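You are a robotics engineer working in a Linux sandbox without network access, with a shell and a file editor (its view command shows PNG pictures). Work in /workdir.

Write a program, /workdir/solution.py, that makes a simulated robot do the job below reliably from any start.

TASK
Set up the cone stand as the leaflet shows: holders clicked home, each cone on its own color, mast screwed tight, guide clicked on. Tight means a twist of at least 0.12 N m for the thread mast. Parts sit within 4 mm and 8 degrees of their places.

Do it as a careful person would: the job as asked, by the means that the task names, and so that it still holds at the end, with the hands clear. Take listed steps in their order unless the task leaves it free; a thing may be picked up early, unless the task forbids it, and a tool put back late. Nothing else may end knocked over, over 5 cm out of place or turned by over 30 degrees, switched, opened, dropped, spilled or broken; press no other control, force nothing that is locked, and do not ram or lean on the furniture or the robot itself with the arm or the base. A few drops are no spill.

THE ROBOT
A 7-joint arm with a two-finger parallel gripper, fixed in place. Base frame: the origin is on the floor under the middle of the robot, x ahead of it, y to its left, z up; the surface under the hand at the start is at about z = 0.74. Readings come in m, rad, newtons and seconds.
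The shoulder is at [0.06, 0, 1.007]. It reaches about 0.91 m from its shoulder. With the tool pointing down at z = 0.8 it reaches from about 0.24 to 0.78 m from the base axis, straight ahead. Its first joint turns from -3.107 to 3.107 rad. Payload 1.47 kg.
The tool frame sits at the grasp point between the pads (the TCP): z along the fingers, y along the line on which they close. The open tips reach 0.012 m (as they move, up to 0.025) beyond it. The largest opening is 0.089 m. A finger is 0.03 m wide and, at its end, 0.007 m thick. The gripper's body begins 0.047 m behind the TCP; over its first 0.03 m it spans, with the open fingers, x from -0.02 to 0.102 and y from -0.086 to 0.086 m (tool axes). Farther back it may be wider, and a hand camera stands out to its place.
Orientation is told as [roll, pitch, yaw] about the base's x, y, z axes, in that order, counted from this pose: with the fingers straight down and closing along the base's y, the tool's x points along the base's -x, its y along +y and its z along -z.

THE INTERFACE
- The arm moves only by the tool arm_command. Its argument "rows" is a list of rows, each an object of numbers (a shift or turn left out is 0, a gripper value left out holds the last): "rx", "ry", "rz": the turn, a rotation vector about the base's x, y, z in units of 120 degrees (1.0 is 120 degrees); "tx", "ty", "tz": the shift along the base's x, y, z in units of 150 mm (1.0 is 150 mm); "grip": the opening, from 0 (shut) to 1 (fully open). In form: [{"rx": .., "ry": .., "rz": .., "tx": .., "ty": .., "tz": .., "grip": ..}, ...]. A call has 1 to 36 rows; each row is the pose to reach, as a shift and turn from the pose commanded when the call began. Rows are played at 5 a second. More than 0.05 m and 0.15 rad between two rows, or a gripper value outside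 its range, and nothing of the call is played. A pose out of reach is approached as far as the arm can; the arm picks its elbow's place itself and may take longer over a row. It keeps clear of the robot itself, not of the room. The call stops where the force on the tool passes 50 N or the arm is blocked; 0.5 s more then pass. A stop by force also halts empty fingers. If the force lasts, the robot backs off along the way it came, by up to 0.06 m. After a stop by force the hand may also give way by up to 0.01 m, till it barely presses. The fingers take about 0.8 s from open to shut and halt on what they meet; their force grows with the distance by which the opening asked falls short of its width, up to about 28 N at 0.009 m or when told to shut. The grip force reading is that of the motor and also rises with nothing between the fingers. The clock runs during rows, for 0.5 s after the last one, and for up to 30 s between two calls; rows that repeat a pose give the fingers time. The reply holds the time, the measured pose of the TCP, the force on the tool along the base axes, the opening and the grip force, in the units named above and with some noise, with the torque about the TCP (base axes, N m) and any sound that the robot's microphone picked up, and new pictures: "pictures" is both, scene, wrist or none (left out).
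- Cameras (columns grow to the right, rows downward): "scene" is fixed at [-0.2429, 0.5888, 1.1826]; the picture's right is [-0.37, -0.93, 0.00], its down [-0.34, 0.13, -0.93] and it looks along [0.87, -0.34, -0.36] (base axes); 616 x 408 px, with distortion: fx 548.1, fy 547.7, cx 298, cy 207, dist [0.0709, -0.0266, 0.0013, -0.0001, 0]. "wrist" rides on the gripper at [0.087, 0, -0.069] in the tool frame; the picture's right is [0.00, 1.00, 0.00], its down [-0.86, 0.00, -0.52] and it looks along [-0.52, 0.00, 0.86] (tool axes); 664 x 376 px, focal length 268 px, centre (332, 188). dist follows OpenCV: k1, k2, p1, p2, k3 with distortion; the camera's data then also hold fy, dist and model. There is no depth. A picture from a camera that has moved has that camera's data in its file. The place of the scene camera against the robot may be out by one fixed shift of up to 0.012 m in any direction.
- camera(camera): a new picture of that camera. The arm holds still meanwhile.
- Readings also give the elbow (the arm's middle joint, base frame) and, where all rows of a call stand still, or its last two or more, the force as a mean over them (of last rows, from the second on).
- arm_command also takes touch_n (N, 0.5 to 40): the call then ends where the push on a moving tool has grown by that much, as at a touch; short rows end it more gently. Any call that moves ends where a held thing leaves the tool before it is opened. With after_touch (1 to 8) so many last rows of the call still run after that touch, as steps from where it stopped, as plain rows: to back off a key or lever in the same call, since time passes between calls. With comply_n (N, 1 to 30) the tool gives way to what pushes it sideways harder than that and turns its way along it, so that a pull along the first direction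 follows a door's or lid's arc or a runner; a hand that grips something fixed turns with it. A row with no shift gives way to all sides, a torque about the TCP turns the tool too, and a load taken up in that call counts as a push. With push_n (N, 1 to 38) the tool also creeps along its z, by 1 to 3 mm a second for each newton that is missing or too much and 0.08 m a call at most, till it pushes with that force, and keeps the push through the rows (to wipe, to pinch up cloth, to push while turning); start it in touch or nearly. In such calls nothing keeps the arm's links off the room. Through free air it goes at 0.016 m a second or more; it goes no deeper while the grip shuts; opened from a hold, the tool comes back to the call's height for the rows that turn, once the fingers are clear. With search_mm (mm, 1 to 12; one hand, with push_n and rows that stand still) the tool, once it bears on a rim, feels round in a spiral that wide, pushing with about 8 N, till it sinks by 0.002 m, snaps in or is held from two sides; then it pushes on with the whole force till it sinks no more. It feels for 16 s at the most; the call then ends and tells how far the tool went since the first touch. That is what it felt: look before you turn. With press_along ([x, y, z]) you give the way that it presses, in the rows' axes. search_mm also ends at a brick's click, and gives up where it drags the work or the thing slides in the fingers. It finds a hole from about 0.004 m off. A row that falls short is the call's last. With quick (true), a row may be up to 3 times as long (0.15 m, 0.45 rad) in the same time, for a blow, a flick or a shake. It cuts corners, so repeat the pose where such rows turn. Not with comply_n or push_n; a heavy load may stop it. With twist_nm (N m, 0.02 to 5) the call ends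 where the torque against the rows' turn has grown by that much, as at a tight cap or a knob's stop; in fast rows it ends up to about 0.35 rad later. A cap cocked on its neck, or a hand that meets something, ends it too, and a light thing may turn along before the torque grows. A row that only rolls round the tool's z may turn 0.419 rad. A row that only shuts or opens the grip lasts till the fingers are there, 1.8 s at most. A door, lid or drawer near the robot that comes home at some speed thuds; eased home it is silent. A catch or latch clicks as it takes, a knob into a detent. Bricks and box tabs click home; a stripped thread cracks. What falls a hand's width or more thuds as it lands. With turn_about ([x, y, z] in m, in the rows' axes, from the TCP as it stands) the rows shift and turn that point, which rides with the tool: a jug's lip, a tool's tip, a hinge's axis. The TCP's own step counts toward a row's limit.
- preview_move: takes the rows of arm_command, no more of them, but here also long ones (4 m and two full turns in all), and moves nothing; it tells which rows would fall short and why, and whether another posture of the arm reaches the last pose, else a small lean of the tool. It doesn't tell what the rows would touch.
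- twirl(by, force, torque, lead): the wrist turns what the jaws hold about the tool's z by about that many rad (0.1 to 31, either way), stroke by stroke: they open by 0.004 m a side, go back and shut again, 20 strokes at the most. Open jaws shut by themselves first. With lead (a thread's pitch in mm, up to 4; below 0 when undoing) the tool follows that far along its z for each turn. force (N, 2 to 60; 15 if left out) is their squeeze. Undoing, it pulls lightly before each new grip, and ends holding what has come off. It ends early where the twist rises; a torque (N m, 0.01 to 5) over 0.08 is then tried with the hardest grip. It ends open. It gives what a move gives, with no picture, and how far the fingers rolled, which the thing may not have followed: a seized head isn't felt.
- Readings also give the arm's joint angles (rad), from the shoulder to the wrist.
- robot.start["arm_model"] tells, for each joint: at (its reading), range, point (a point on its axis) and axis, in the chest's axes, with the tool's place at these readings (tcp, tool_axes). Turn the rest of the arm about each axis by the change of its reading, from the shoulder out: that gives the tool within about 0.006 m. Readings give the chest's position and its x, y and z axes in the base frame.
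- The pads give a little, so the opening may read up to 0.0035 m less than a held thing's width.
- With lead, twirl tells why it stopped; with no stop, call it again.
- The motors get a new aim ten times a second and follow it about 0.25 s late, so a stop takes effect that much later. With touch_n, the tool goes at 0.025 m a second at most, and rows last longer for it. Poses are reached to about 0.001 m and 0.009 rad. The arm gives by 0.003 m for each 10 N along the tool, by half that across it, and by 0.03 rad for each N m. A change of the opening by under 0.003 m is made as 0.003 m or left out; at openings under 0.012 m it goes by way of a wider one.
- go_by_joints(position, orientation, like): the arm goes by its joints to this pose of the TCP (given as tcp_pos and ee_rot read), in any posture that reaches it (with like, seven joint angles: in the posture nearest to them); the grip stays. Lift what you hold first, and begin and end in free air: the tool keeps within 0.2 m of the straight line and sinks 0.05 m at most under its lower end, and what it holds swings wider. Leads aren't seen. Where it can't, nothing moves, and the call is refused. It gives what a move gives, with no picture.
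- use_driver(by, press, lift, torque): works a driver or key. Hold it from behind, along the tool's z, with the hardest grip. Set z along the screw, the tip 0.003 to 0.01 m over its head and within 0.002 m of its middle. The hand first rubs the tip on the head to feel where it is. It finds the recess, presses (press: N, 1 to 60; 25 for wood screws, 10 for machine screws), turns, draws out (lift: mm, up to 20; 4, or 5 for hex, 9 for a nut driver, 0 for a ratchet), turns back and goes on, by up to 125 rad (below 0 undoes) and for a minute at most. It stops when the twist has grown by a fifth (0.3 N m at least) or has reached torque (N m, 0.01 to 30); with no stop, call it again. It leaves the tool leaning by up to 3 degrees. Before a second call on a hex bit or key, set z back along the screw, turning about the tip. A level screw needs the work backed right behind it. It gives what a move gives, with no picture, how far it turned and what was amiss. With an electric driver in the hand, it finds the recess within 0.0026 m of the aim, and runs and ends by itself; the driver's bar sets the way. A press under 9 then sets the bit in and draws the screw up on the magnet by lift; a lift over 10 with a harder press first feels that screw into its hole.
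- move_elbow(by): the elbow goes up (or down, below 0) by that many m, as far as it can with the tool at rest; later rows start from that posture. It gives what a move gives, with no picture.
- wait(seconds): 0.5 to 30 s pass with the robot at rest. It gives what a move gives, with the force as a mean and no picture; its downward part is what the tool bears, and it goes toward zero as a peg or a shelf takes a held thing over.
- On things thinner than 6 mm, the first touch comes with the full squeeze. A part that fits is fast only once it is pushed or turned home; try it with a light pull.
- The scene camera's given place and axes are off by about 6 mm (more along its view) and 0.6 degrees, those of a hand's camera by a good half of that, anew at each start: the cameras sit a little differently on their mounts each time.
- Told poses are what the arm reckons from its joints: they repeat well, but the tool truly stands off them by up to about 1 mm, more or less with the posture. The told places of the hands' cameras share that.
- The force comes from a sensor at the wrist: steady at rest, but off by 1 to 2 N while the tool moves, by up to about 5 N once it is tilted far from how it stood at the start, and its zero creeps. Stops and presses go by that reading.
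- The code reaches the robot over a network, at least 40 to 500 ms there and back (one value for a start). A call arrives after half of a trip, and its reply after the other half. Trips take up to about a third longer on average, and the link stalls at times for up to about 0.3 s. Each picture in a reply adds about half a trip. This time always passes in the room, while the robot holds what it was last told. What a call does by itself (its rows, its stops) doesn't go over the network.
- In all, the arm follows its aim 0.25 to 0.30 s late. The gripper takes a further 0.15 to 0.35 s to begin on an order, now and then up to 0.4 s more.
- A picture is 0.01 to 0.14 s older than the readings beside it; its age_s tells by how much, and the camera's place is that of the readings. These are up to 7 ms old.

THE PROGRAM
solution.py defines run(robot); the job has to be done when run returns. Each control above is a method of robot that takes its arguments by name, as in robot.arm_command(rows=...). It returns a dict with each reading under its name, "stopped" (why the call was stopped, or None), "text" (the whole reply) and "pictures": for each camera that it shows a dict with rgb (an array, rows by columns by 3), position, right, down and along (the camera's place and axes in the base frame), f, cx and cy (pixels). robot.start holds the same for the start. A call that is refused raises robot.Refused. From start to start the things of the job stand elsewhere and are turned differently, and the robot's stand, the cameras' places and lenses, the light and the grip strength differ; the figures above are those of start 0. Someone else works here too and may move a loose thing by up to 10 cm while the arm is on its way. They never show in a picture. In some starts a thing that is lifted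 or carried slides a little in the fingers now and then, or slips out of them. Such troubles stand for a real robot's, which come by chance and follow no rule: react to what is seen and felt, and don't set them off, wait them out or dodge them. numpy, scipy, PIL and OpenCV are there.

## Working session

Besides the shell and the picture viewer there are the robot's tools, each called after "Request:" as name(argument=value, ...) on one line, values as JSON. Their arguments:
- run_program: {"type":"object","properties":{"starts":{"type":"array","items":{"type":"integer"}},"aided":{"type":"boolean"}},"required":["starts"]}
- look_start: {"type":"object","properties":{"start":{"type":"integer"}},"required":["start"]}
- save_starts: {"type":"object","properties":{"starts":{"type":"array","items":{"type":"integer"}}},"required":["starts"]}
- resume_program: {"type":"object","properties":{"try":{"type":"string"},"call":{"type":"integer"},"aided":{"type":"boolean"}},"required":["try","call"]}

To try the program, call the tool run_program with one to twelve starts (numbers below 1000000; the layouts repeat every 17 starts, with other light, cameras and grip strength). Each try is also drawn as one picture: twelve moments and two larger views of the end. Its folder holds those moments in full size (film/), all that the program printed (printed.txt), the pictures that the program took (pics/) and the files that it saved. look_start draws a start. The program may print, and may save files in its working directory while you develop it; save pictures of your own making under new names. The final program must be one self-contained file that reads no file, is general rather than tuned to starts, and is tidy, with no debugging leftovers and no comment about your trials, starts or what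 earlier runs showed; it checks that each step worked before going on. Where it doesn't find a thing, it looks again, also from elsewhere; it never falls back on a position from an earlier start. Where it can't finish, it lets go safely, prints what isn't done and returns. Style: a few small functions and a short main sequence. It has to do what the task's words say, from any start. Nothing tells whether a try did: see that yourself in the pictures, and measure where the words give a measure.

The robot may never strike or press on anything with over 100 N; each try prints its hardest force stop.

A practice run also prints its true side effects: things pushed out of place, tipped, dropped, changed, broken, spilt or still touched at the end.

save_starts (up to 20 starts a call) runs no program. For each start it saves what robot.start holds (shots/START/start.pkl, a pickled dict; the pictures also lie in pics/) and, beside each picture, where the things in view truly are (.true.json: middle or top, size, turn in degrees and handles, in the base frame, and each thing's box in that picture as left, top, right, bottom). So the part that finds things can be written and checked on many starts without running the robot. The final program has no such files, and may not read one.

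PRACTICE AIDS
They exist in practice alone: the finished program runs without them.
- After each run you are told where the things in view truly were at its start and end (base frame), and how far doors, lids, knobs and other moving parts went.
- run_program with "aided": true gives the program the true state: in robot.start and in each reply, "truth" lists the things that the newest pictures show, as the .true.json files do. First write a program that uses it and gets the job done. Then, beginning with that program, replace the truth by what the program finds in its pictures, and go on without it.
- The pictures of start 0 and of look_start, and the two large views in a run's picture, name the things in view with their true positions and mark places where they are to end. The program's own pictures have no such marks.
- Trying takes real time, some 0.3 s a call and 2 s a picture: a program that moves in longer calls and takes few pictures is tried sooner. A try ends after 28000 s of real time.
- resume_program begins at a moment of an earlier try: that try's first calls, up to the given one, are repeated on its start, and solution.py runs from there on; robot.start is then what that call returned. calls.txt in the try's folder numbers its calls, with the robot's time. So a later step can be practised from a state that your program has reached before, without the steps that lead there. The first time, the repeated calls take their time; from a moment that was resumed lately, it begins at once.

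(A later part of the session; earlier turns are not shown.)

```bash
cd /workdir/dev; cat t23.py; cat p3.py
```

```text
import json,glob,cv2,numpy as np,sol
from sol import *
np.set_printoptions(precision=4,suppress=True)
D='/workdir/runs/049_start605/pics/'; mount=np.zeros(6)
def v(n,w=0.):
    p=json.load(open(D+f'{n:03d}_wrist.json')); p=p.get('camera',p); p['rgb']=cv2.imread(D+f'{n:03d}_wrist.png')[...,::-1].copy()
    R=np.array([p['right'],p['down'],p['along']]).T; Rc=np.array([[0,1,0],[-.8575,0,-.5145],[-.5145,0,.8575]]).T; A=R@np.linalg.inv(Rc); pos=np.array(p['position'])-A@[.087,0,-.069]
    x=View(p,mount,pos+corners(hand_boxes(w)[:5])@A.T); x.pose=pos,A; return x
ns=[int(f[-14:-11]) for f in sorted(glob.glob(D+'*_wrist.json'))][2:16]; V=[v(n) for n in ns]
base,c=find_base(V[:10],.757); fit(base,V,[.01,.01,.005,0,0,.1],reaches=(10,8,6,4,3,2,2,1.5),mount_spread=.004); print(base.foot,mount)
for n in 453,455:
    x=v(n,.0219); pos,A=x.pose
    if n==453: held=Thing('mast',pos+.012*A[:,2]-.133*UP,np.eye(3),'dark'); p0=x.pose
    else: held=carried(held,p0,x.pose)
    print(n,'prior foot',held.foot,'tilt %.1f'%np.degrees(held.tilt))
    for slide,swing in SLIDES:
        t=held.moved(-slide*UP,turn(swing*A[:,1]),pos); q=fit(t,[x],IN_HAND,frame=A)
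        print('  ',slide,swing,'q %.2f'%q,'d',((t.foot-held.foot)*1e3).round(1),'turn %.1f'%np.degrees(np.arccos(min(1,t.axis@held.axis))),'pts',len(t.outline(x.eye)[0]))


# ---------------------------------------------------------------- taking and putting down

def endwise(thing, way):
    """Whether the fingers close along the thing's axis: on its two ends, or on the guide's ring."""
    return thing.slanted and abs(np.sin(way.yaw)) > .7


def grip_point(thing, way):
    if way.gap is not None:
        return thing.at(RING * heading(way.gap) + RING_HEIGHT * UP)
    return thing.at((thing.shape.heights[-1] / 2 if endwise(thing, way) else GRIPS[thing.kind].height + way.slide) * UP)


def span(thing, way):
    """How wide a thing is between the fingers."""
    if endwise(thing, way):
        return thing.shape.heights[-1] + .002 if way.gap is None else RING_SPAN
    return 2 * thing.shape.radius(GRIPS[thing.kind].height + way.slide + np.linspace(-.012, .012, 7)).max()


def fingertips(pose, opening):
    return pose[0] + corners(hand_boxes(opening)[:2]).reshape(-1, 3) @ pose[1].T


def grasp(table, thing, way):
    """The tool's pose for taking a thing; for a slanted one the yaw counts from its foot to the grip."""
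    point = grip_point(thing, way)
    yaw = np.float64(way.yaw + thing.slanted * bearing(point - thing.foot))
    axes = hand(yaw, way.lean, way.roll)
    pos = point - .012 * axes[:, 2] + way.shift * heading(yaw) + way.rise * UP
    lowest = fingertips((pos, axes), span(thing, way))[:, 2].min()
    return pos + max(table.ground(point) + GRIPS[thing.kind].floor - lowest, 0) * UP, axes


def grasp_cost(table, thing, way, cloud):
    pos, axes = grasp(table, thing, way)
    opening = span(thing, way) + way.play
    higher_tip = fingertips((pos, axes), span(thing, way))[:, 2].reshape(2, -1).min(1).max()
    if opening > .089 or higher_tip > grip_point(thing, way)[2] - .002 or spare_reach(pos + .05 * UP, axes) < 0:
        return np.inf
    return awkwardness((pos, axes), opening, cloud, table.height)


def placing(thing, pose, foot, spin=0.):
    """The tool's pose that holds the thing upright with its foot there."""
    twist = turn(spin * UP) @ righting(thing.axis)
    return foot + twist @ (pose[0] - thing.foot), twist @ pose[1]


def best_placing(table, thing, pose, seat):
    """The cost and the spin of the handiest way to hold the thing over its seat, spokes as drawn."""
    cloud, costs = table.cloud(thing), []
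    square = bearing(seat.axes[:, 0]) - bearing(righting(thing.axis) @ thing.axes[:, 0])
    for spin in square + (SPOKES if thing.kind == "guide" else AROUND):
        pos, axes = placing(thing, pose, seat.foot + .004 * UP, spin)
        if spare_reach(pos + (JOINTS[thing.kind].entry + .02) * UP, axes) >= 0:
            near = cloud[cloud[:, 2] > table.height + PLATE + .002] if thing.kind == "holder" else cloud
            costs.append((awkwardness((pos, axes), span(thing, Grasp(0, 0)) + PLAY, near, table.height), spin))
    return min(costs, default=(np.inf, 0.))


def plan_grasp(table, thing, seat):
    """The best grasp from which the thing can go straight to its seat; empty if there is none."""
    cloud, plans = table.cloud(thing), [(np.inf, ())]
    for lean in np.radians(GRIPS[thing.kind].leans):
        ways = [Grasp(yaw, lean) for yaw in AROUND] if thing.upright else [Grasp(0., lean - thing.tilt)]
        cost, way = min((grasp_cost(table, thing, way, cloud), way) for way in ways)
        if cost < np.inf and abs(way.lean) < .6:
            cost += best_placing(table, thing, grasp(table, thing, way), seat)[0]
            plans.append((cost + 3 * abs(way.lean), way))
    return min(plans)[1]


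def plan_tipping(table, thing, cloud):
    """The cost of the best grasp for tipping the thing onto another face, and that grasp."""
    ways = [Grasp(yaw, lean) for yaw in ([0.] if thing.slanted else AROUND) for lean in (-.35, -.23)]
    return min((grasp_cost(table, thing, way, cloud) + 8 * (way.lean + .35), way) for way in ways)


def odd_grasps(thing):
    """All the grasps by which a thing can be lifted at all, each after a cost for its oddness."""
    yaws = [quarter * np.pi / 2 + skew for quarter in range(4) for skew in (0, .2, -.2)] if thing.slanted else AROUND
    rolls = ODD_ROLLS if thing.slanted else (0,)
    slides = [slide / 1000 for slide in (0,) + GRIPS[thing.kind].slides if thing.slanted or slide >= 0]
    for yaw, lean, roll, rise, play in itertools.product(yaws, ODD_LEANS, rolls, (0, .008), (PLAY, TIGHT_PLAY)):
        plain = Grasp(yaw, lean, roll, rise=rise, play=play)
        skew = thing.slanted * (abs(np.sin(yaw)) + 4 * abs(np.sin(2 * yaw)))
        odd = 3 + skew + abs(lean) + 4 * abs(roll) + 200 * rise + 250 * (PLAY - play)
        shifts = (.008, -.008, .016, -.016) if endwise(thing, plain) else () if thing.slanted else (.008, -.008)
        ways = [plain._replace(slide=slide) for slide in slides] + [plain._replace(shift=shift) for shift in shifts]
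        for way in ways:
            yield odd + (way.shift / .01) ** 2 + (4 * way.slide / thing.shape.heights[-1]) ** 2, way


def ring_grasps(guide):
    """The same for the ring of a slanted guide, between two spokes; best are fingers that point at the hub."""
    gaps = SPOKES + SPOKES[1] / 2
    for gap, yaw, lean, roll in itertools.product(gaps, (np.pi / 2, -np.pi / 2), ODD_LEANS, ODD_ROLLS):
        out = guide.axes @ heading(gap)
        fingers = hand(bearing(out) + yaw, lean, roll)[:, 2]
        odd = 6 + 4 * fingers @ out + 8 * abs(fingers @ np.cross(guide.axis, out))
        yield odd, Grasp(yaw, lean, roll, play=TIGHT_PLAY, gap=gap)


def plan_moving(table, thing):
    """A grasp and the hand's lean at the end: for tipping the thing up, else for just moving it; or None."""
    cloud, least, plan = table.cloud(thing), np.inf, None
    if not thing.upright and thing.kind in TIPPING:
        least, way = plan_tipping(table, thing, cloud)
        plan = (way, min(TIPPING_LEAN, way.lean + thing.tilt)) if least < np.inf else None
    for odd, way in sorted((ring_grasps if thing.slanted and thing.kind == "guide" else odd_grasps)(thing)):
        if odd < least and (cost := odd + grasp_cost(table, thing, way, cloud)) < least:
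            least, plan = cost, (way, way.lean)
    return plan


def spot_it(arm, table, thing):
    """Measures a thing anew from close by."""
    view, trials = arm.look(), [thing.moved(nudge) for nudge in NUDGES]
    if refit(thing, [view], trials, ON_TABLE, others=table.things(thing)) < LEAST_QUALITY[thing.kind] - .12:
        if thing in table.loose:
            table.loose.remove(thing)
            table.doubtful.append(thing.key)
        raise Trouble(f"the {thing} is not where it was")
    if thing.kind == "guide":
        fit_spokes(thing, [view])


def reach_for(arm, table, thing, way):
    """Brings the open fingers round a thing, checking its place on the way."""
    if max(abs(arm.reply["joint angles"][2]), abs(arm.reply["joint angles"][4]) / 2) > .9:
        rise_clear(arm)
    pos, axes = grasp(table, thing, way)
    arm.grip(span(thing, way) + way.play)
    travel(arm, table, (in_reach(pos + .075 * UP, axes), axes))
    spot_it(arm, table, thing)
    pos, axes = grasp(table, thing, way)
    back = unit(UP - axes[2, 1] * axes[:, 1])
    arm.move(in_reach(pos + .06 * back, axes), axes)
    if arm.feel(pos, 5, back=back) and arm.pos[2] > pos[2] + .003:
        raise Trouble(f"the hand touched something on its way to the {thing}")


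def take(arm, table, thing, way):
    """Picks a thing up; the fingers centre it and turn it square to themselves, and a ring hangs down."""
    reach_for(arm, table, thing, way)
    arm.grip(0)
    if abs(arm.opening - span(thing, way)) > .008 or arm.opening < SHUT:
        raise Trouble(f"the fingers did not close on the {thing}")
    if table.ground(thing.key) == table.height and thing.kind != "mast":
        table.spots.append((np.r_[thing.key[:2], table.height], .036))
    across, point = arm.axes[:, 1], grip_point(thing, way)
    if way.gap is not None:
        thing.become(thing.moved(0., righting(unit(thing.foot - point), arm.axes[:, 2]), point))
    crosswise = (thing.axis @ across) * across
    square = unit(crosswise if endwise(thing, way) else thing.axis - crosswise)
    thing.become(thing.moved(((arm.pos - point) @ across) * across, righting(thing.axis, square), point))
    arm.held, arm.taken_at = thing, arm.pose
    arm.lift(.05)


def measure_held(arm, view):
    """Finds how the held thing sits in the fingers."""
    trials = [arm.held.moved(-slide * UP, turn(swing * arm.axes[:, 1]), arm.pos) for slide, swing in SLIDES]
    if refit(arm.held, [view], trials, IN_HAND, frame=arm.axes) < .35:
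        raise Trouble(f"the {arm.held} cannot be made out in the hand")


def let_go(arm):
    """Opens the fingers and draws the hand up and back."""
    arm.held = None
    arm.grip(arm.opening + PLAY)
    arm.move(in_reach(arm.pos + .07 * unit(UP - arm.axes[:, 2]), arm.axes))


def resting(thing, ground):
    """The thing as it will settle on its lowest point when it is let go."""
    tilt, height = min(thing.shape.rests, key=lambda rest: abs(np.cos(np.radians(rest[0])) - thing.axis[2]))
    way = bearing(thing.axis)
    axes = tipped(way, np.radians(tilt))
    twist = axes @ tipped(way, thing.tilt).T
    skin = thing.at(thing.shape.skin)
    lowest = skin[skin[:, 2].argmin()]
    return Thing(thing.kind, np.r_[(lowest + twist @ (thing.foot - lowest))[:2], ground + height], axes, thing.tint)


def lowest_point(pose, opening, held):
    """The height of the lowest point of the fingers and the held thing."""
    return min(fingertips(pose, opening)[:, 2].min(), held.at(held.shape.skin)[:, 2].min())


def plan_setting_down(arm, table, lean):
    """The cost and the pose for setting the held thing down: on a bare spot well inside the table, and handy."""
    thing, pose = arm.held, arm.pose
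    cloud, plans = table.cloud(thing), [(np.inf, None)]
    insets = inset(np.reshape([spot for spot, _ in table.spots], (-1, 3)), table.known_ground)
    roll = -TIPPING_ROLL * (thing.axis @ arm.axes[:, 1]) * (thing.kind == "guide")
    for yaw in AROUND:
        level = np.zeros(3), hand(yaw, lean, roll)
        held = carried(thing, pose, level)
        rest = resting(held, 0.)
        middle = rest.at(rest.shape.heights[-1] / 2 * UP) * (1, 1, 0)
        size = np.linalg.norm((rest.at(rest.shape.skin) - middle)[:, :2], axis=1).max()
        offset = -middle - lowest_point(level, arm.opening, held) * UP
        for (spot, room), inside in zip(table.spots, insets):
            goal, after = (spot + offset, level[1]), rest.moved(spot - middle)
            if room < min(size + .008, .07) or abs(hand_yaw(*goal)) > (1.4 if lean > .6 else 2.6):
                continue
            crowded = np.linalg.norm((cloud - spot)[:, :2], axis=1).min() < size + .015
            if crowded or spare_reach(spot + .12 * UP, TOOL_DOWN) < .01:
                continue
            cost = awkwardness(goal, arm.opening + PLAY, cloud, table.height - .01)
            cost += 1.5 * np.linalg.norm(goal[0] - pose[0]) + 60 * max(size + .025 - room, 0)
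            cost += (max(EDGE_ROOM - inside, 0) / .07) ** 2
            if cost < min(plans, key=lambda plan: plan[0])[0]:
                plans.append((cost + (0 if after.upright else plan_tipping(table, after, cloud)[0]), goal))
    return min(plans, key=lambda plan: plan[0])


def movable_near(table, thing):
    """The thing, then what could be moved to get at it: loose parts and, on the plate, seated cones."""
    cones = [table.seat(*step) for step in STEPS if step in table.seated and step[0] == "cone"]
    others = table.loose + (cones if table.on_plate(thing) else [])
    others.sort(key=lambda other: np.linalg.norm(other.key - thing.key))
    return [other for other in others if other in cones or np.linalg.norm(other.key - thing.key) < .12]


def turn_over(arm, table, wanted):
    """Tips a thing towards standing up, or puts it somewhere handier, or else moves what is in the way."""
    for thing in movable_near(table, wanted):
        if plan := plan_moving(table, thing):
            break
    else:
        raise Trouble(f"the hand cannot get at the {wanted}")
    if thing not in table.loose:
        table.unseat(("cone", thing.tint))
        table.loose.append(thing)
    take(arm, table, thing, plan[0])
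    cost, goal = plan_setting_down(arm, table, plan[1])
    if cost == np.inf:
        raise Trouble(f"there is no free spot for the {thing}")
    travel(arm, table, (goal[0] + .03 * UP, goal[1]))
    arm.feel(goal[0] - .008 * UP, 3, .0015)
    rest = resting(thing, table.height)
    let_go(arm)
    thing.become(rest)


# ---------------------------------------------------------------- the steps

def line_up(arm, table, step):
    """Holds the part upright just over what it goes onto; returns the tool's place for that."""
    for _ in range(4):
        view = arm.look()
        measure_held(arm, view)
        if 0 < measure_base(table, [view], 1) < .5:
            raise Trouble("the base is not where it was")
        foot = table.seat(*step).foot + JOINTS[step[0]].hover * UP
        miss, plumb = foot - arm.held.foot, arm.held.axis[2] > np.cos(JOINTS[step[0]].lean)
        if plumb and np.linalg.norm(miss) < .003:
            break
        arm.move(*((arm.pos + miss,) if plumb else placing(arm.held, arm.pose, foot)))
    return arm.pos + foot - arm.held.foot


def insert(arm, table, step):
    """Lowers the held part onto its seat, trying round about if it lands on a rim."""
    joint, level = JOINTS[step[0]], table.seat(*step).foot[2]
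    for offset in PECKS:
        arm.feel(line_up(arm, table, step) + offset - (joint.hover + .005) * UP, joint.force, .0015)
        if arm.held.foot[2] - level < joint.caught:
            return
        arm.lift(level + joint.hover - arm.held.foot[2])
    raise Trouble(f"the {arm.held} did not go on")


def next_part(table, seat):
    """The part to handle next, strays on the plate first, and a grasp if it can go straight to the seat."""
    wanted = [thing for thing in table.loose if (thing.kind, thing.tint) == (seat.kind, seat.tint)]
    parts = [thing for thing in table.loose if table.on_plate(thing)] or wanted
    if not parts:
        raise Trouble(f"no loose {seat} was found")
    thing = min(parts, key=lambda part: 0 if part.upright else 1 + plan_tipping(table, part, table.cloud(part))[0])
    ready = thing in wanted and (thing.upright or thing.kind not in TIPPING)
    return thing, ready and plan_grasp(table, thing, seat)


def bring(arm, table, step, thing, way):
    """Fetches a part and puts it in its place on the base."""
    take(arm, table, thing, way)
    seat = table.seat(*step)
    spin = best_placing(table, thing, arm.pose, seat)[1]
    pos, axes = placing(thing, arm.pose, seat.foot + (JOINTS[thing.kind].entry + .025) * UP, spin)
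    travel(arm, table, (in_reach(pos, axes), axes))
    arm.clicked = False
    insert(arm, table, step)
    if thing.kind in CLICKING:
        arm.press(CLICKING[thing.kind])
    table.loose.remove(thing)
    table.seated.add(step)
    let_go(arm)
    height = sits(table, [arm.look()], *step)
    if height is None:
        raise Trouble(f"the {thing} does not show in its place")
    if thing.kind == "cone" or thing.kind in CLICKING and arm.clicked and height < HOME[thing.kind]:
        table.fast.add(step)


def click_home(arm, table, step):
    """Presses a part home with the shut fingertips."""
    seat = table.seat(*step)
    top = seat.foot + (seat.shape.heights[-1] + .025) * UP
    cloud, now = table.cloud(seat), bearing(arm.pos - SHOULDER) + hand_yaw(*arm.pose)
    costs = [awkwardness((top, hand(now + spin)), 0., cloud, table.height) + abs(wrap(spin)) for spin in AROUND]
    yaw = now + AROUND[np.argmin(costs)]
    travel(arm, table, (top + (JOINTS[seat.kind].entry + .005) * UP, hand(yaw)))
    arm.grip(0)
    arm.clicked = False
    if not arm.feel(top - .005 * UP, 5, .002):
        raise Trouble(f"the {seat} was not under the fingers")
    arm.press(MOST_PUSH)
    proud = arm.pos[2] - top[2]
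    arm.lift(.06)
    height = sits(table, [arm.look()], *step)
    if height is None or not (arm.clicked or max(proud, height) < HOME[seat.kind]):
        raise Trouble(f"the {seat} did not go home")


def tighten(arm, table):
    """Screws the standing mast down until it stops at the wanted torque."""
    mast = table.seat("mast")
    mast.foot = mast.foot + .004 * UP
    reach_for(arm, table, mast, Grasp(bearing(mast.foot - SHOULDER), 0.))
    stops = 0
    for _ in range(7):
        reply = arm.call("twirl", by=25, force=15, torque=MAST_TORQUE, lead=1.25)
        stops = stops + 1 if "torque asked" in reply["text"] else 0
        if stops == 2:
            break
    arm.aim = arm.pos
    let_go(arm)
    if stops < 2:
        raise Trouble("the mast did not get tight")


def fasten(arm, table, step):
    if step[0] == "mast":
        tighten(arm, table)
    elif step[0] in CLICKING:
        click_home(arm, table, step)
    table.fast.add(step)


def assemble(arm, table):
    """Works at the first step that is not done, until none is left."""
    moves = 0
    while table.undone():
        step = table.undone()[0]
        if step in table.seated:
            fasten(arm, table, step)
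            continue
        thing, way = next_part(table, table.seat(*step))
        moves = 0 if way else moves + 1
        if way:
            bring(arm, table, step, thing, way)
        elif moves > MOST_MOVES:
            raise Trouble(f"the {thing} could not be got ready to go on")
        else:
            turn_over(arm, table, thing)


def free_hand(arm, table):
    """Puts a held part back where it was taken, and draws the fingers clear of everything."""
    if arm.held:
        try:
            arm.lift(.04)
            pos, axes = arm.taken_at
            travel(arm, table, (in_reach(pos + .05 * UP, axes), axes))
            arm.feel(pos - .002 * UP, 3)
        except Trouble:
            if arm.held:
                arm.feel(arm.pos - (lowest_point(arm.pose, arm.opening, arm.held) - table.height) * UP, 3)
    if arm.held or arm.reply["finger_force"] > 5 and arm.opening > SHUT:
        let_go(arm)


def run(robot):
    arm, table = Arm(robot), Table()
    most_done = setbacks = 0
    while setbacks < PATIENCE:
        try:
            free_hand(arm, table)
            survey(arm, table, SURVEY_SHIFTS[setbacks % len(SURVEY_SHIFTS)])
            if not table.undone():
                print("The cone stand is set up.")
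                return
            if setbacks < 2 and any(table.missing(*part) for part in PARTS):
                raise Trouble("not all parts were found")
            assemble(arm, table)
        except Trouble as trouble:
            print(f"Looking again: {trouble}.")
        setbacks = 0 if len(table.fast) > most_done else setbacks + 1
        most_done = max(most_done, len(table.fast))
    with contextlib.suppress(Trouble):
        free_hand(arm, table)
        rise_clear(arm)
    print("Not done:", ", ".join(f"{colour or 'the'} {kind}" for kind, colour in table.undone()))
```

```bash
cd /workdir/dev; cat consts.txt; sed -n 225,336p p1.py; grep -n "refit" p1.py p2.py p3.py; python3 t23.py
```

```text
# Heights over the plate of the parts that sit in the middle of the base.
SEATS = {"mast": .0005, "guide": .165}
SHAPE_TINTS = {"mast": "dark", "guide": "dark", "holder": "pale"}
PARTS = [("cone", colour) for colour in COLOURS] + list(SHAPE_TINTS.items())
LEAST_QUALITY = {"cone": .55, "mast": .52, "guide": .58, "holder": .58}
# How high over the table the lowest point of a leaning part may be.
CLIMB = {"holder": .02, "cone": .06, "mast": .06, "guide": .115}
SAFE_HEIGHT, EDGE_ROOM = 1.08, .11
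# Distance from the shoulder, angle from the base's direction and lean of the hand for each view.
SURVEY = [(.42, 0, .3), (.36, -.5, .35), (.54, -.55, .4), (.7, -.35, .45), (.66, -.1, .95), (.68, 0, .45),
          (.66, .1, .95), (.7, .35, .45), (.54, .55, .4), (.36, .5, .35)]
SURVEY_SHIFTS = 0, .15, -.15, .3, -.3
# Setbacks in a row before giving up, and moves of loose parts before one of them has to go on.
PATIENCE, MOST_MOVES = 10, 8
# The rise and the bend of each way from one pose to another.
ROUTES = sorted(itertools.product((0, .025, .05, .08, .11, .15, .2), (0, .06, -.05, .14)),
                key=lambda way: way[0] + abs(way[1]))
STEPS = [(kind, colour) for kind in ("holder", "cone") for colour in COLOURS] + [("mast", None), ("guide", None)]
# How far a thing may be from where it is expected: three shifts and three turns.
ON_TABLE = .005, .005, .001, .01, .01, .3
ANYHOW = .006, .006, .006, .15, .15, .3
IN_HAND = .004, .0007, .004, .015, .08, .015
PRESS_STEP, PRESS_STEPS, SIDE_GIVE = .0015, 36, .0001
FIRM_PUSH, MOST_PUSH, MAST_TORQUE = 18, 40, .2
# Height of the pads' middle on the part, the least height of the fingertips over the ground,
# the hand's leans in degrees to choose from, and other places in mm along the part to hold it by.
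Grip = collections.namedtuple("Grip", "height floor leans slides")
GRIPS = {"holder": Grip(.016, .003, (0, 12), (8, -8, 16, -14)),
         "cone": Grip(.058, .003, (0, 12, 24), (12, -12, 24, -24, -38, -50)),
         "mast": Grip(.133, .0015, (0, 12, 24, 32, 50, 66), (38, -32, -50, -70, -90, -105)),
         "guide": Grip(.021, .007, (0, 10, 18), (5,))}
PLAY, TIGHT_PLAY, SHUT = .014, .006, .0015
# How the hand stands to a thing: its yaw, lean and roll, its offsets along the thing, to the
# camera's side and upwards, how much wider than the thing it opens, and where it takes a ring.
Grasp = collections.namedtuple("Grasp", "yaw lean roll slide shift rise play gap",
                               defaults=(0., 0., 0., 0., PLAY, None))
ODD_LEANS, ODD_ROLLS = (-.4, -.2, 0, .2, .4), (0, .18, -.18, .35, -.35)
# Heights over its seat at which a part is lined up, meets what it goes onto and is surely on;
# how far it may lean meanwhile, and the force with which it is lowered.
Joint = collections.namedtuple("Joint", "hover entry caught lean force")
JOINTS = {"holder": Joint(.039, PIN, .029, .015, 10), "cone": Joint(.045, .04, .004, .035, 5),
          "mast": Joint(.031, .0126, .009, .035, 4), "guide": Joint(.02, .0136, .009, .03, 15)}
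# The parts that click home, with the most push while they are in the grip, and those that are tipped up.
CLICKING, TIPPING = {"holder": 28, "guide": MOST_PUSH}, ("holder", "cone")
# What goes on top of what, and how far over its seat a part still counts as home.
COVERS = {"holder": "cone", "mast": "guide"}
HOME = {"holder": .0018, "cone": .006, "mast": .003, "guide": .003}
AROUND = np.radians(np.arange(0, 360, 15))
TIPPING_LEAN, TIPPING_ROLL = np.radians((60, 35))
# First guesses round an expected place, on the table and in the fingers, and places to try a part on.
NUDGES = [.0045 * ring * np.array([np.cos(way), np.sin(way), 0])
          for ring in range(4) for way in np.linspace(0, 2 * np.pi, max(6 * ring, 1), endpoint=False)]
SLIDES = sorted(itertools.product((0, .006, -.005, .012), (0, .15, -.15)),
                key=lambda way: abs(way[0]) + abs(way[1]) / 20)
PECKS = [0 * UP] + [nudge / 3 for nudge in NUDGES]
class View:
    """A wrist picture. `mount` is the shared correction of the camera's told place and axes."""

    def __init__(self, picture, mount, hand_corners):
        self.mount, self.hand_corners, self.raw = mount, hand_corners, picture["rgb"]
        self.told_eye = np.array(picture["position"], float)
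        self.told_axes = np.array([picture["right"], picture["down"], picture["along"]], float).T
        self.f, self.centre = picture["f"], np.array([picture["cx"], picture["cy"]]) - .5
        rgb = cv2.GaussianBlur(self.raw.astype("f4"), (0, 0), .7)
        hue, saturation, value = cv2.split(cv2.cvtColor(rgb / 255, cv2.COLOR_RGB2HSV))
        around = cv2.blur(value, (61, 61)) + 1e-3
        self.looks = np.dstack([(hue + 60) % 360 - 60, saturation, value, value / around])
        self.tensor = edge_tensor(rgb)
        self.edge_maps = None

    @property
    def eye(self):
        return self.told_eye + self.told_axes @ self.mount[:3]

    @property
    def axes(self):
        return self.told_axes @ turn(self.mount[3:])

    def project(self, points):
        seen = (points - self.eye) @ self.axes
        return np.clip(self.centre + self.f * seen[..., :2] / np.maximum(seen[..., 2:], 1e-3), -3e4, 3e4)

    def across(self, points, ways):
        """Pixels of outline points, and the directions across the outline there."""
        pixels = self.project(points)
        along = unit(self.project(points + 1e-4 * ways) - pixels)
        return pixels, np.stack([-along[..., 1], along[..., 0]], -1)

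    def tint(self, name):
        low, high = np.array(TINTS[name], float)
        return cv2.inRange(self.looks, low, high + 1e-3).astype("f4") / 255

    def clear(self, things=()):
        """Mask of the pixels that neither the hand nor these things cover."""
        mask = np.pad(np.ones(np.array(self.raw.shape[:2]) - 6, "f4"), 3)
        solids = list(self.hand_corners)
        for thing in things:
            rims = [thing.at(circle(r, h)[0]) for r, h in zip(thing.shape.radii, thing.shape.heights)]
            solids += [np.concatenate(pair) for pair in zip(rims, rims[1:])]
        for solid in solids:
            cv2.fillConvexPoly(mask, cv2.convexHull(np.round(self.project(solid)).astype("i4")), 0)
        return cv2.erode(mask, np.ones((5, 5)))

    def nearest_edges(self, pixels, across, reach):
        """How far across the outline the best edge within reach lies, and how sure it is."""
        steps = np.arange(-np.ceil(reach) - 1, np.ceil(reach) + 1.1, .5)
        on_line = sample(self.tensor, pixels[:, None] + steps[:, None] * across[:, None])
        strength = edge_strength(on_line, across[:, None])
        inner = strength[:, 2:-2]
        merit = (inner >= strength[:, 1:-3]) * (inner >= strength[:, 3:-1]) * inner / (inner + .03)
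        merit *= np.exp(-.5 * (1.5 * steps[2:-2] / reach) ** 2)
        best = merit.argmax(1) + 2
        before, peak, after = (strength[np.arange(len(best)), best + k] for k in (-2, 0, 2))
        shift = np.clip(.5 * (before - after) / np.minimum(before - 2 * peak + after, -1e-6), -.6, .6)
        return steps[best] + shift, (merit.max(1) > 0) * sureness(peak)

    def rough_edges(self, pixels, across):
        """Whether an edge of about the right direction lies near each pixel."""
        if self.edge_maps is None:
            maps = [sureness(edge_strength(self.tensor, way)) for way in heading(np.arange(8) * np.pi / 8)]
            maps = np.array([cv2.dilate(layer.astype("f4"), np.ones((3, 3))) for layer in maps])
            self.edge_maps = maps - .6 * np.roll(maps, 4, 0)
        rows, columns = self.raw.shape[:2]
        x, y = np.moveaxis(np.round(pixels).astype(int), -1, 0)
        layer = np.round(bearing(across) * 8 / np.pi).astype(int) % 8
        return self.edge_maps[layer, y.clip(0, rows - 1), x.clip(0, columns - 1)]


def fit(thing, views, spread, frame=np.eye(3), others=(), reaches=(5, 4, 3, 2, 1.5, 1.5), mount_spread=0.):
    """Moves a thing till its outline lies on the edges; returns the share that does in the best views.

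    `spread` tells how far it may be off: three shifts and three turns, along the axes of `frame`."""
    spread = np.r_[spread, mount_spread * np.repeat([1, 2], 3)]
    foot, axes, pivot, mount = thing.foot, thing.axes, thing.key, views[0].mount.copy()
    masks = [view.clear([other for other in others if other is not thing and (
        thing.kind == "base" or np.linalg.norm(other.key - view.eye) < np.linalg.norm(pivot - view.eye))])
        for view in views]
    change = np.zeros(12)
    for reach in reaches:
        normal, pull, shares = np.eye(12), -change, []
        for view, mask in zip(views, masks):
            points, ways = thing.outline(view.eye)
            pixels, across = view.across(points, ways)
            shown = sample(mask, pixels) > .99
            if shown.sum() < max(12, .2 * len(shown)):
                continue
            points, across = points[shown], across[shown]
            offset, sure = view.nearest_edges(pixels[shown], across, reach)
            seen = (points - view.eye) @ view.axes
            slope = np.c_[across, -(across * seen[:, :2]).sum(1) / seen[:, 2]] * view.f / seen[:, 2:]
            way = slope @ view.axes.T
            lever = np.cross(points - thing.key, way)
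            rates = np.hstack([way @ frame, lever @ frame, -slope, np.cross(slope, seen)]) * spread
            weight = sure / (1 + (offset / (.4 * reach)) ** 2)
            normal += rates.T @ (rates * weight[:, None])
            pull += rates.T @ (weight * offset)
            shares.append(np.mean(sure * (np.abs(offset) < 1.2)))
        change = change + np.linalg.solve(normal, pull)
        shift, twist, remount = np.split(change * spread, [3, 6])
        twist = turn(frame @ twist)
        thing.foot, thing.axes = pivot + frame @ shift + twist @ (foot - pivot), twist @ axes
        views[0].mount[:] = mount + remount
    best = sorted(shares)[-3:]
    return sum(best) / max(len(best) + .3 * (len(views) > 1), 1)


def refit(thing, views, trials, spread, **options):
p1.py:336:def refit(thing, views, trials, spread, **options):
p2.py:339:    return refit(table.base, views, trials, [.003, .003, 0, 0, 0, .05], others=table.things())
p2.py:371:            score = (score + refit(thing, views, trials, ANYHOW, **options)) / 2
p2.py:408:    score = refit(part, views, trials, [.001, .001, .003, .02, .02, 0], others=others)
p3.py:122:    if refit(thing, [view], trials, ON_TABLE, others=table.things(thing)) < LEAST_QUALITY[thing.kind] - .12:
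p3.py:167:    if refit(arm.held, [view], trials, IN_HAND, frame=arm.axes) < .35:
[0.596  0.295  0.7571] [-0.0002  0.0039 -0.0069  0.0013  0.0051  0.0005]
453 prior foot [0.5965 0.2948 0.795 ] tilt 0.0
   0 0 q 0.66 d [-0.2 -0.6 -0.1] turn 0.4 pts 120
   -0.005 0 q 0.57 d [0.7 0.  5.5] turn 0.2 pts 124
   0.006 0 q 0.65 d [ 1.1  0.1 -5.9] turn 0.6 pts 127
   0 0.15 q 0.34 d [9.8 7.8 3.2] turn 5.5 pts 136
   0 -0.15 q 0.58 d [-19.8 -15.5   2.8] turn 9.9 pts 81
   0.012 0 q 0.61 d [ -0.2  -0.6 -14.8] turn 0.3 pts 115
   -0.005 0.15 q 0.27 d [12.9 10.9  7.9] turn 7.1 pts 142
   -0.005 -0.15 q 0.44 d [-19.4 -11.3   1.1] turn 8.3 pts 104
   0.006 0.15 q 0.36 d [16.5 13.1 -2.3] turn 8.2 pts 142
   0.006 -0.15 q 0.71 d [-26.3 -14.6  -4.8] turn 11.3 pts 80
   0.012 0.15 q 0.43 d [ 9.9  8.  -7.1] turn 5.0 pts 130
   0.012 -0.15 q 0.39 d [-21.7 -13.9 -11.4] turn 10.1 pts 80
455 prior foot [0.6213 0.308  0.8001] tilt 11.2
   0 0 q 0.74 d [ 1.6  0.2 -0.8] turn 1.0 pts 127
   -0.005 0 q 0.71 d [1.7 0.5 3.2] turn 1.1 pts 128
   0.006 0 q 0.79 d [ 2.3  0.8 -2.5] turn 1.2 pts 128
   0 0.15 q 0.58 d [4.2 2.4 7.9] turn 2.6 pts 127
   0 -0.15 q 0.81 d [-24.2 -15.5   1.1] turn 11.3 pts 80
   0.012 0 q 0.77 d [ 3.2  1.3 -4.3] turn 1.5 pts 128
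   -0.005 0.15 q 0.48 d [ 4.1  2.7 11.6] turn 2.7 pts 126
   -0.005 -0.15 q 0.80 d [-24.3 -15.7   2.6] turn 11.4 pts 80
   0.006 0.15 q 0.47 d [ 6.8  3.8 -0.1] turn 3.6 pts 128
   0.006 -0.15 q 0.47 d [-20.6 -17.  -10.5] turn 10.5 pts 80
   0.012 0.15 q 0.49 d [ 6.8  3.7 -2.2] turn 3.6 pts 128
   0.012 -0.15 q 0.51 d [-22.6 -18.  -13. ] turn 11.2 pts 80
```

```bash
cd /workdir/dev; cat wrapper_solution.py; cat show.sh; ls; ls /workdir/runs | tail -15; ls /workdir/runs/049_start605 /workdir/runs/049_start605/pics | head -20; head -c 1500 /workdir/runs/049_start605/calls.txt
```

```text
import os,sys; os.environ['OMP_NUM_THREADS']=os.environ['OPENBLAS_NUM_THREADS']='1'
sys.path.insert(0,'/workdir/dev')
import sol,wrap
def run(robot):
    r=wrap.Rec(robot); wrap.instrument(sol,r)
    cfg=eval(open('/workdir/dev/config').read())
    seed=sum(int(p['rgb'].sum()) for p in robot.start['pictures'].values())+cfg.get('seed',0)
    if cfg.get('plans'): wrap.dropper(sol,r,cfg['plans'][seed%len(cfg['plans'])],seed)
    if cfg.get('resume'):
        import t11,copy
        d,k=min(cfg['resume'],key=lambda o:sol.np.linalg.norm(sol.np.array(wrap.Replay('/workdir/runs/'+o[0]).L[o[2]][2]['tcp_pos'])-robot.start['tcp_pos']))[:2]; d='/workdir/runs/'+d; T,_=t11.setup(d,0,50,sol.STEPS[:k]); T.fast=set(T.seated); m=t11.mount_of(d); A=sol.Arm.__init__
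        def init(s,rob): A(s,rob); s.mount[:]=m
        sol.Arm.__init__=init; T.known_ground=T.base.foot+sol.circle(.3,-.017)[0]; T.known_ground=T.known_ground[sol.np.linalg.norm(T.known_ground[:,:2],axis=1)>.36]; sol.Table=lambda:T
    p=sol.print; n=[0]
    def pr(*a):
        if 'dropped' in a[0]: return
        p(*a); n[0]+=1
        if n[0]>=cfg['maxtrouble']: raise KeyboardInterrupt
    sol.print=pr
    try: sol.run(r)
    except KeyboardInterrupt: pass
    r.log('cpu',wrap.time.process_time())
#!/bin/bash
# show.sh dir from to
awk -v a=$2 -v b=$3 '/^[0-9]/{n=$1} n>=a&&n<=b' /workdir/runs/$1/dbg.txt | grep -v "^[0-9]* look" | sed -E 's/ mean force: \[[^]]*\]//; s/<bring<assembl?e?//; s/ t [0-9.]+ / /' | cut -c1-${4:-230}
__pycache__
a.pkl
b.pkl
base.py
build.py
calib.py
chroma.py
col.py
config
consts.bak4
consts.txt
consts.txt.bak5
consts.txt.bak6
consts.txt.bak7
data.py
dims.py
e10.py
e11.py
e12.py
e6.py
e7.py
e8.py
e9.py
ed.py
exp.py
hand.py
lay.py
m0_0.png
m0_3.png
m1_0.png
m1_3.png
m2_0.png
m2_3.png
m406.png
m506.png
m605.png
maxtrouble
mont.py
mounts.pkl
o1.txt
o2.txt
off.py
ov.py
p1.bak4
p1.py
p1.py.bak5
p1.py.bak6
p1.py.bak7
p2.bak4
p2.py
p2.py.bak5
p2.py.bak6
p2.py.bak7
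p3.bak4
p3.py
p3.py.bak5
p3.py.bak6
p3.py.bak7
pics.py
plan_test.py
show.sh
shp.py
side.py
sol.py
sol_v1.py
sol_v2.py
sol_v3.py
sol_v4.py
st.py
t.png
t1.py
t10.py
t11.py
t12.py
t13.py
t14.py
t15.py
t16.py
t17.py
t18.py
t19.py
t2.png
t2.py
t20.py
t21.py
t22.py
t23.py
t3.py
t4.py
t5.py
t6.py
t7.py
t8.py
t9.py
tbl.py
tile.py
vis.py
wrap.py
wrapper_solution.py
048_start509
048_start510
048_start511
049_start600
049_start601
049_start602
049_start603
049_start604
049_start605
049_start606
049_start607
049_start608
049_start609
049_start610
049_start611
/workdir/runs/049_start605:
calls.txt
film
film.png
pics
printed.txt
solution.py

/workdir/runs/049_start605/pics:
000_scene.json
000_scene.png
000_wrist.json
000_wrist.png
008_wrist.json
008_wrist.png
012_wrist.json
012_wrist.png
016_wrist.json
016_wrist.png
020_wrist.json
1 0.1 s preview_move
2 2.3 s arm_command
3 6.5 s go_by_joints
4 8.8 s arm_command
5 9.0 s preview_move
6 11.4 s arm_command
7 12.4 s arm_command
8 12.9 s preview_move
9 16.5 s arm_command
10 17.4 s arm_command
11 18.0 s preview_move
12 21.8 s arm_command
13 22.7 s arm_command
14 23.2 s preview_move
15 26.9 s arm_command
16 27.8 s arm_command
17 28.2 s preview_move
18 31.6 s arm_command
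19 32.6 s arm_command
20 33.1 s preview_move
21 36.7 s arm_command
22 37.7 s arm_command
23 38.1 s preview_move
24 41.5 s arm_command
25 42.5 s arm_command
26 42.9 s preview_move
27 46.1 s arm_command
28 47.1 s arm_command
29 47.5 s preview_move
30 50.8 s arm_command
31 51.8 s arm_command
32 52.2 s preview_move
33 55.6 s arm_command
34 56.6 s arm_command
35 57.0 s preview_move
36 60.6 s arm_command
37 61.6 s arm_command
38 62.0 s preview_move
39 65.4 s arm_command
40 66.3 s arm_command
41 67.2 s preview_move
42 73.4 s arm_command
43 76.9 s arm_command
44 77.9 s arm_command
45 78.3 s preview_move
46 83.3 s arm_command
47 84.3 s arm_command
48 84.7 s preview_move
49 89.7 s arm_command
50 90.7 s arm_command
51 91.1 s preview_move
52 96.1 s arm_command
53 97.1 s arm_command
54 127.5 s preview_move
55 130.3 s arm_command
56 133.1 s go_by_joints
57 134.9 s arm_command
58 135.2 s preview_move
59 141.4 s arm_command
60 145.1 s arm_command
61 146.1 s arm_command
62 147.8 s arm_command
63 152.2 s arm_command
64 154.0 s arm_command
65 156.0 s arm_command
66 157.3 s preview_move
67 163.5 s arm_command
68 1
```

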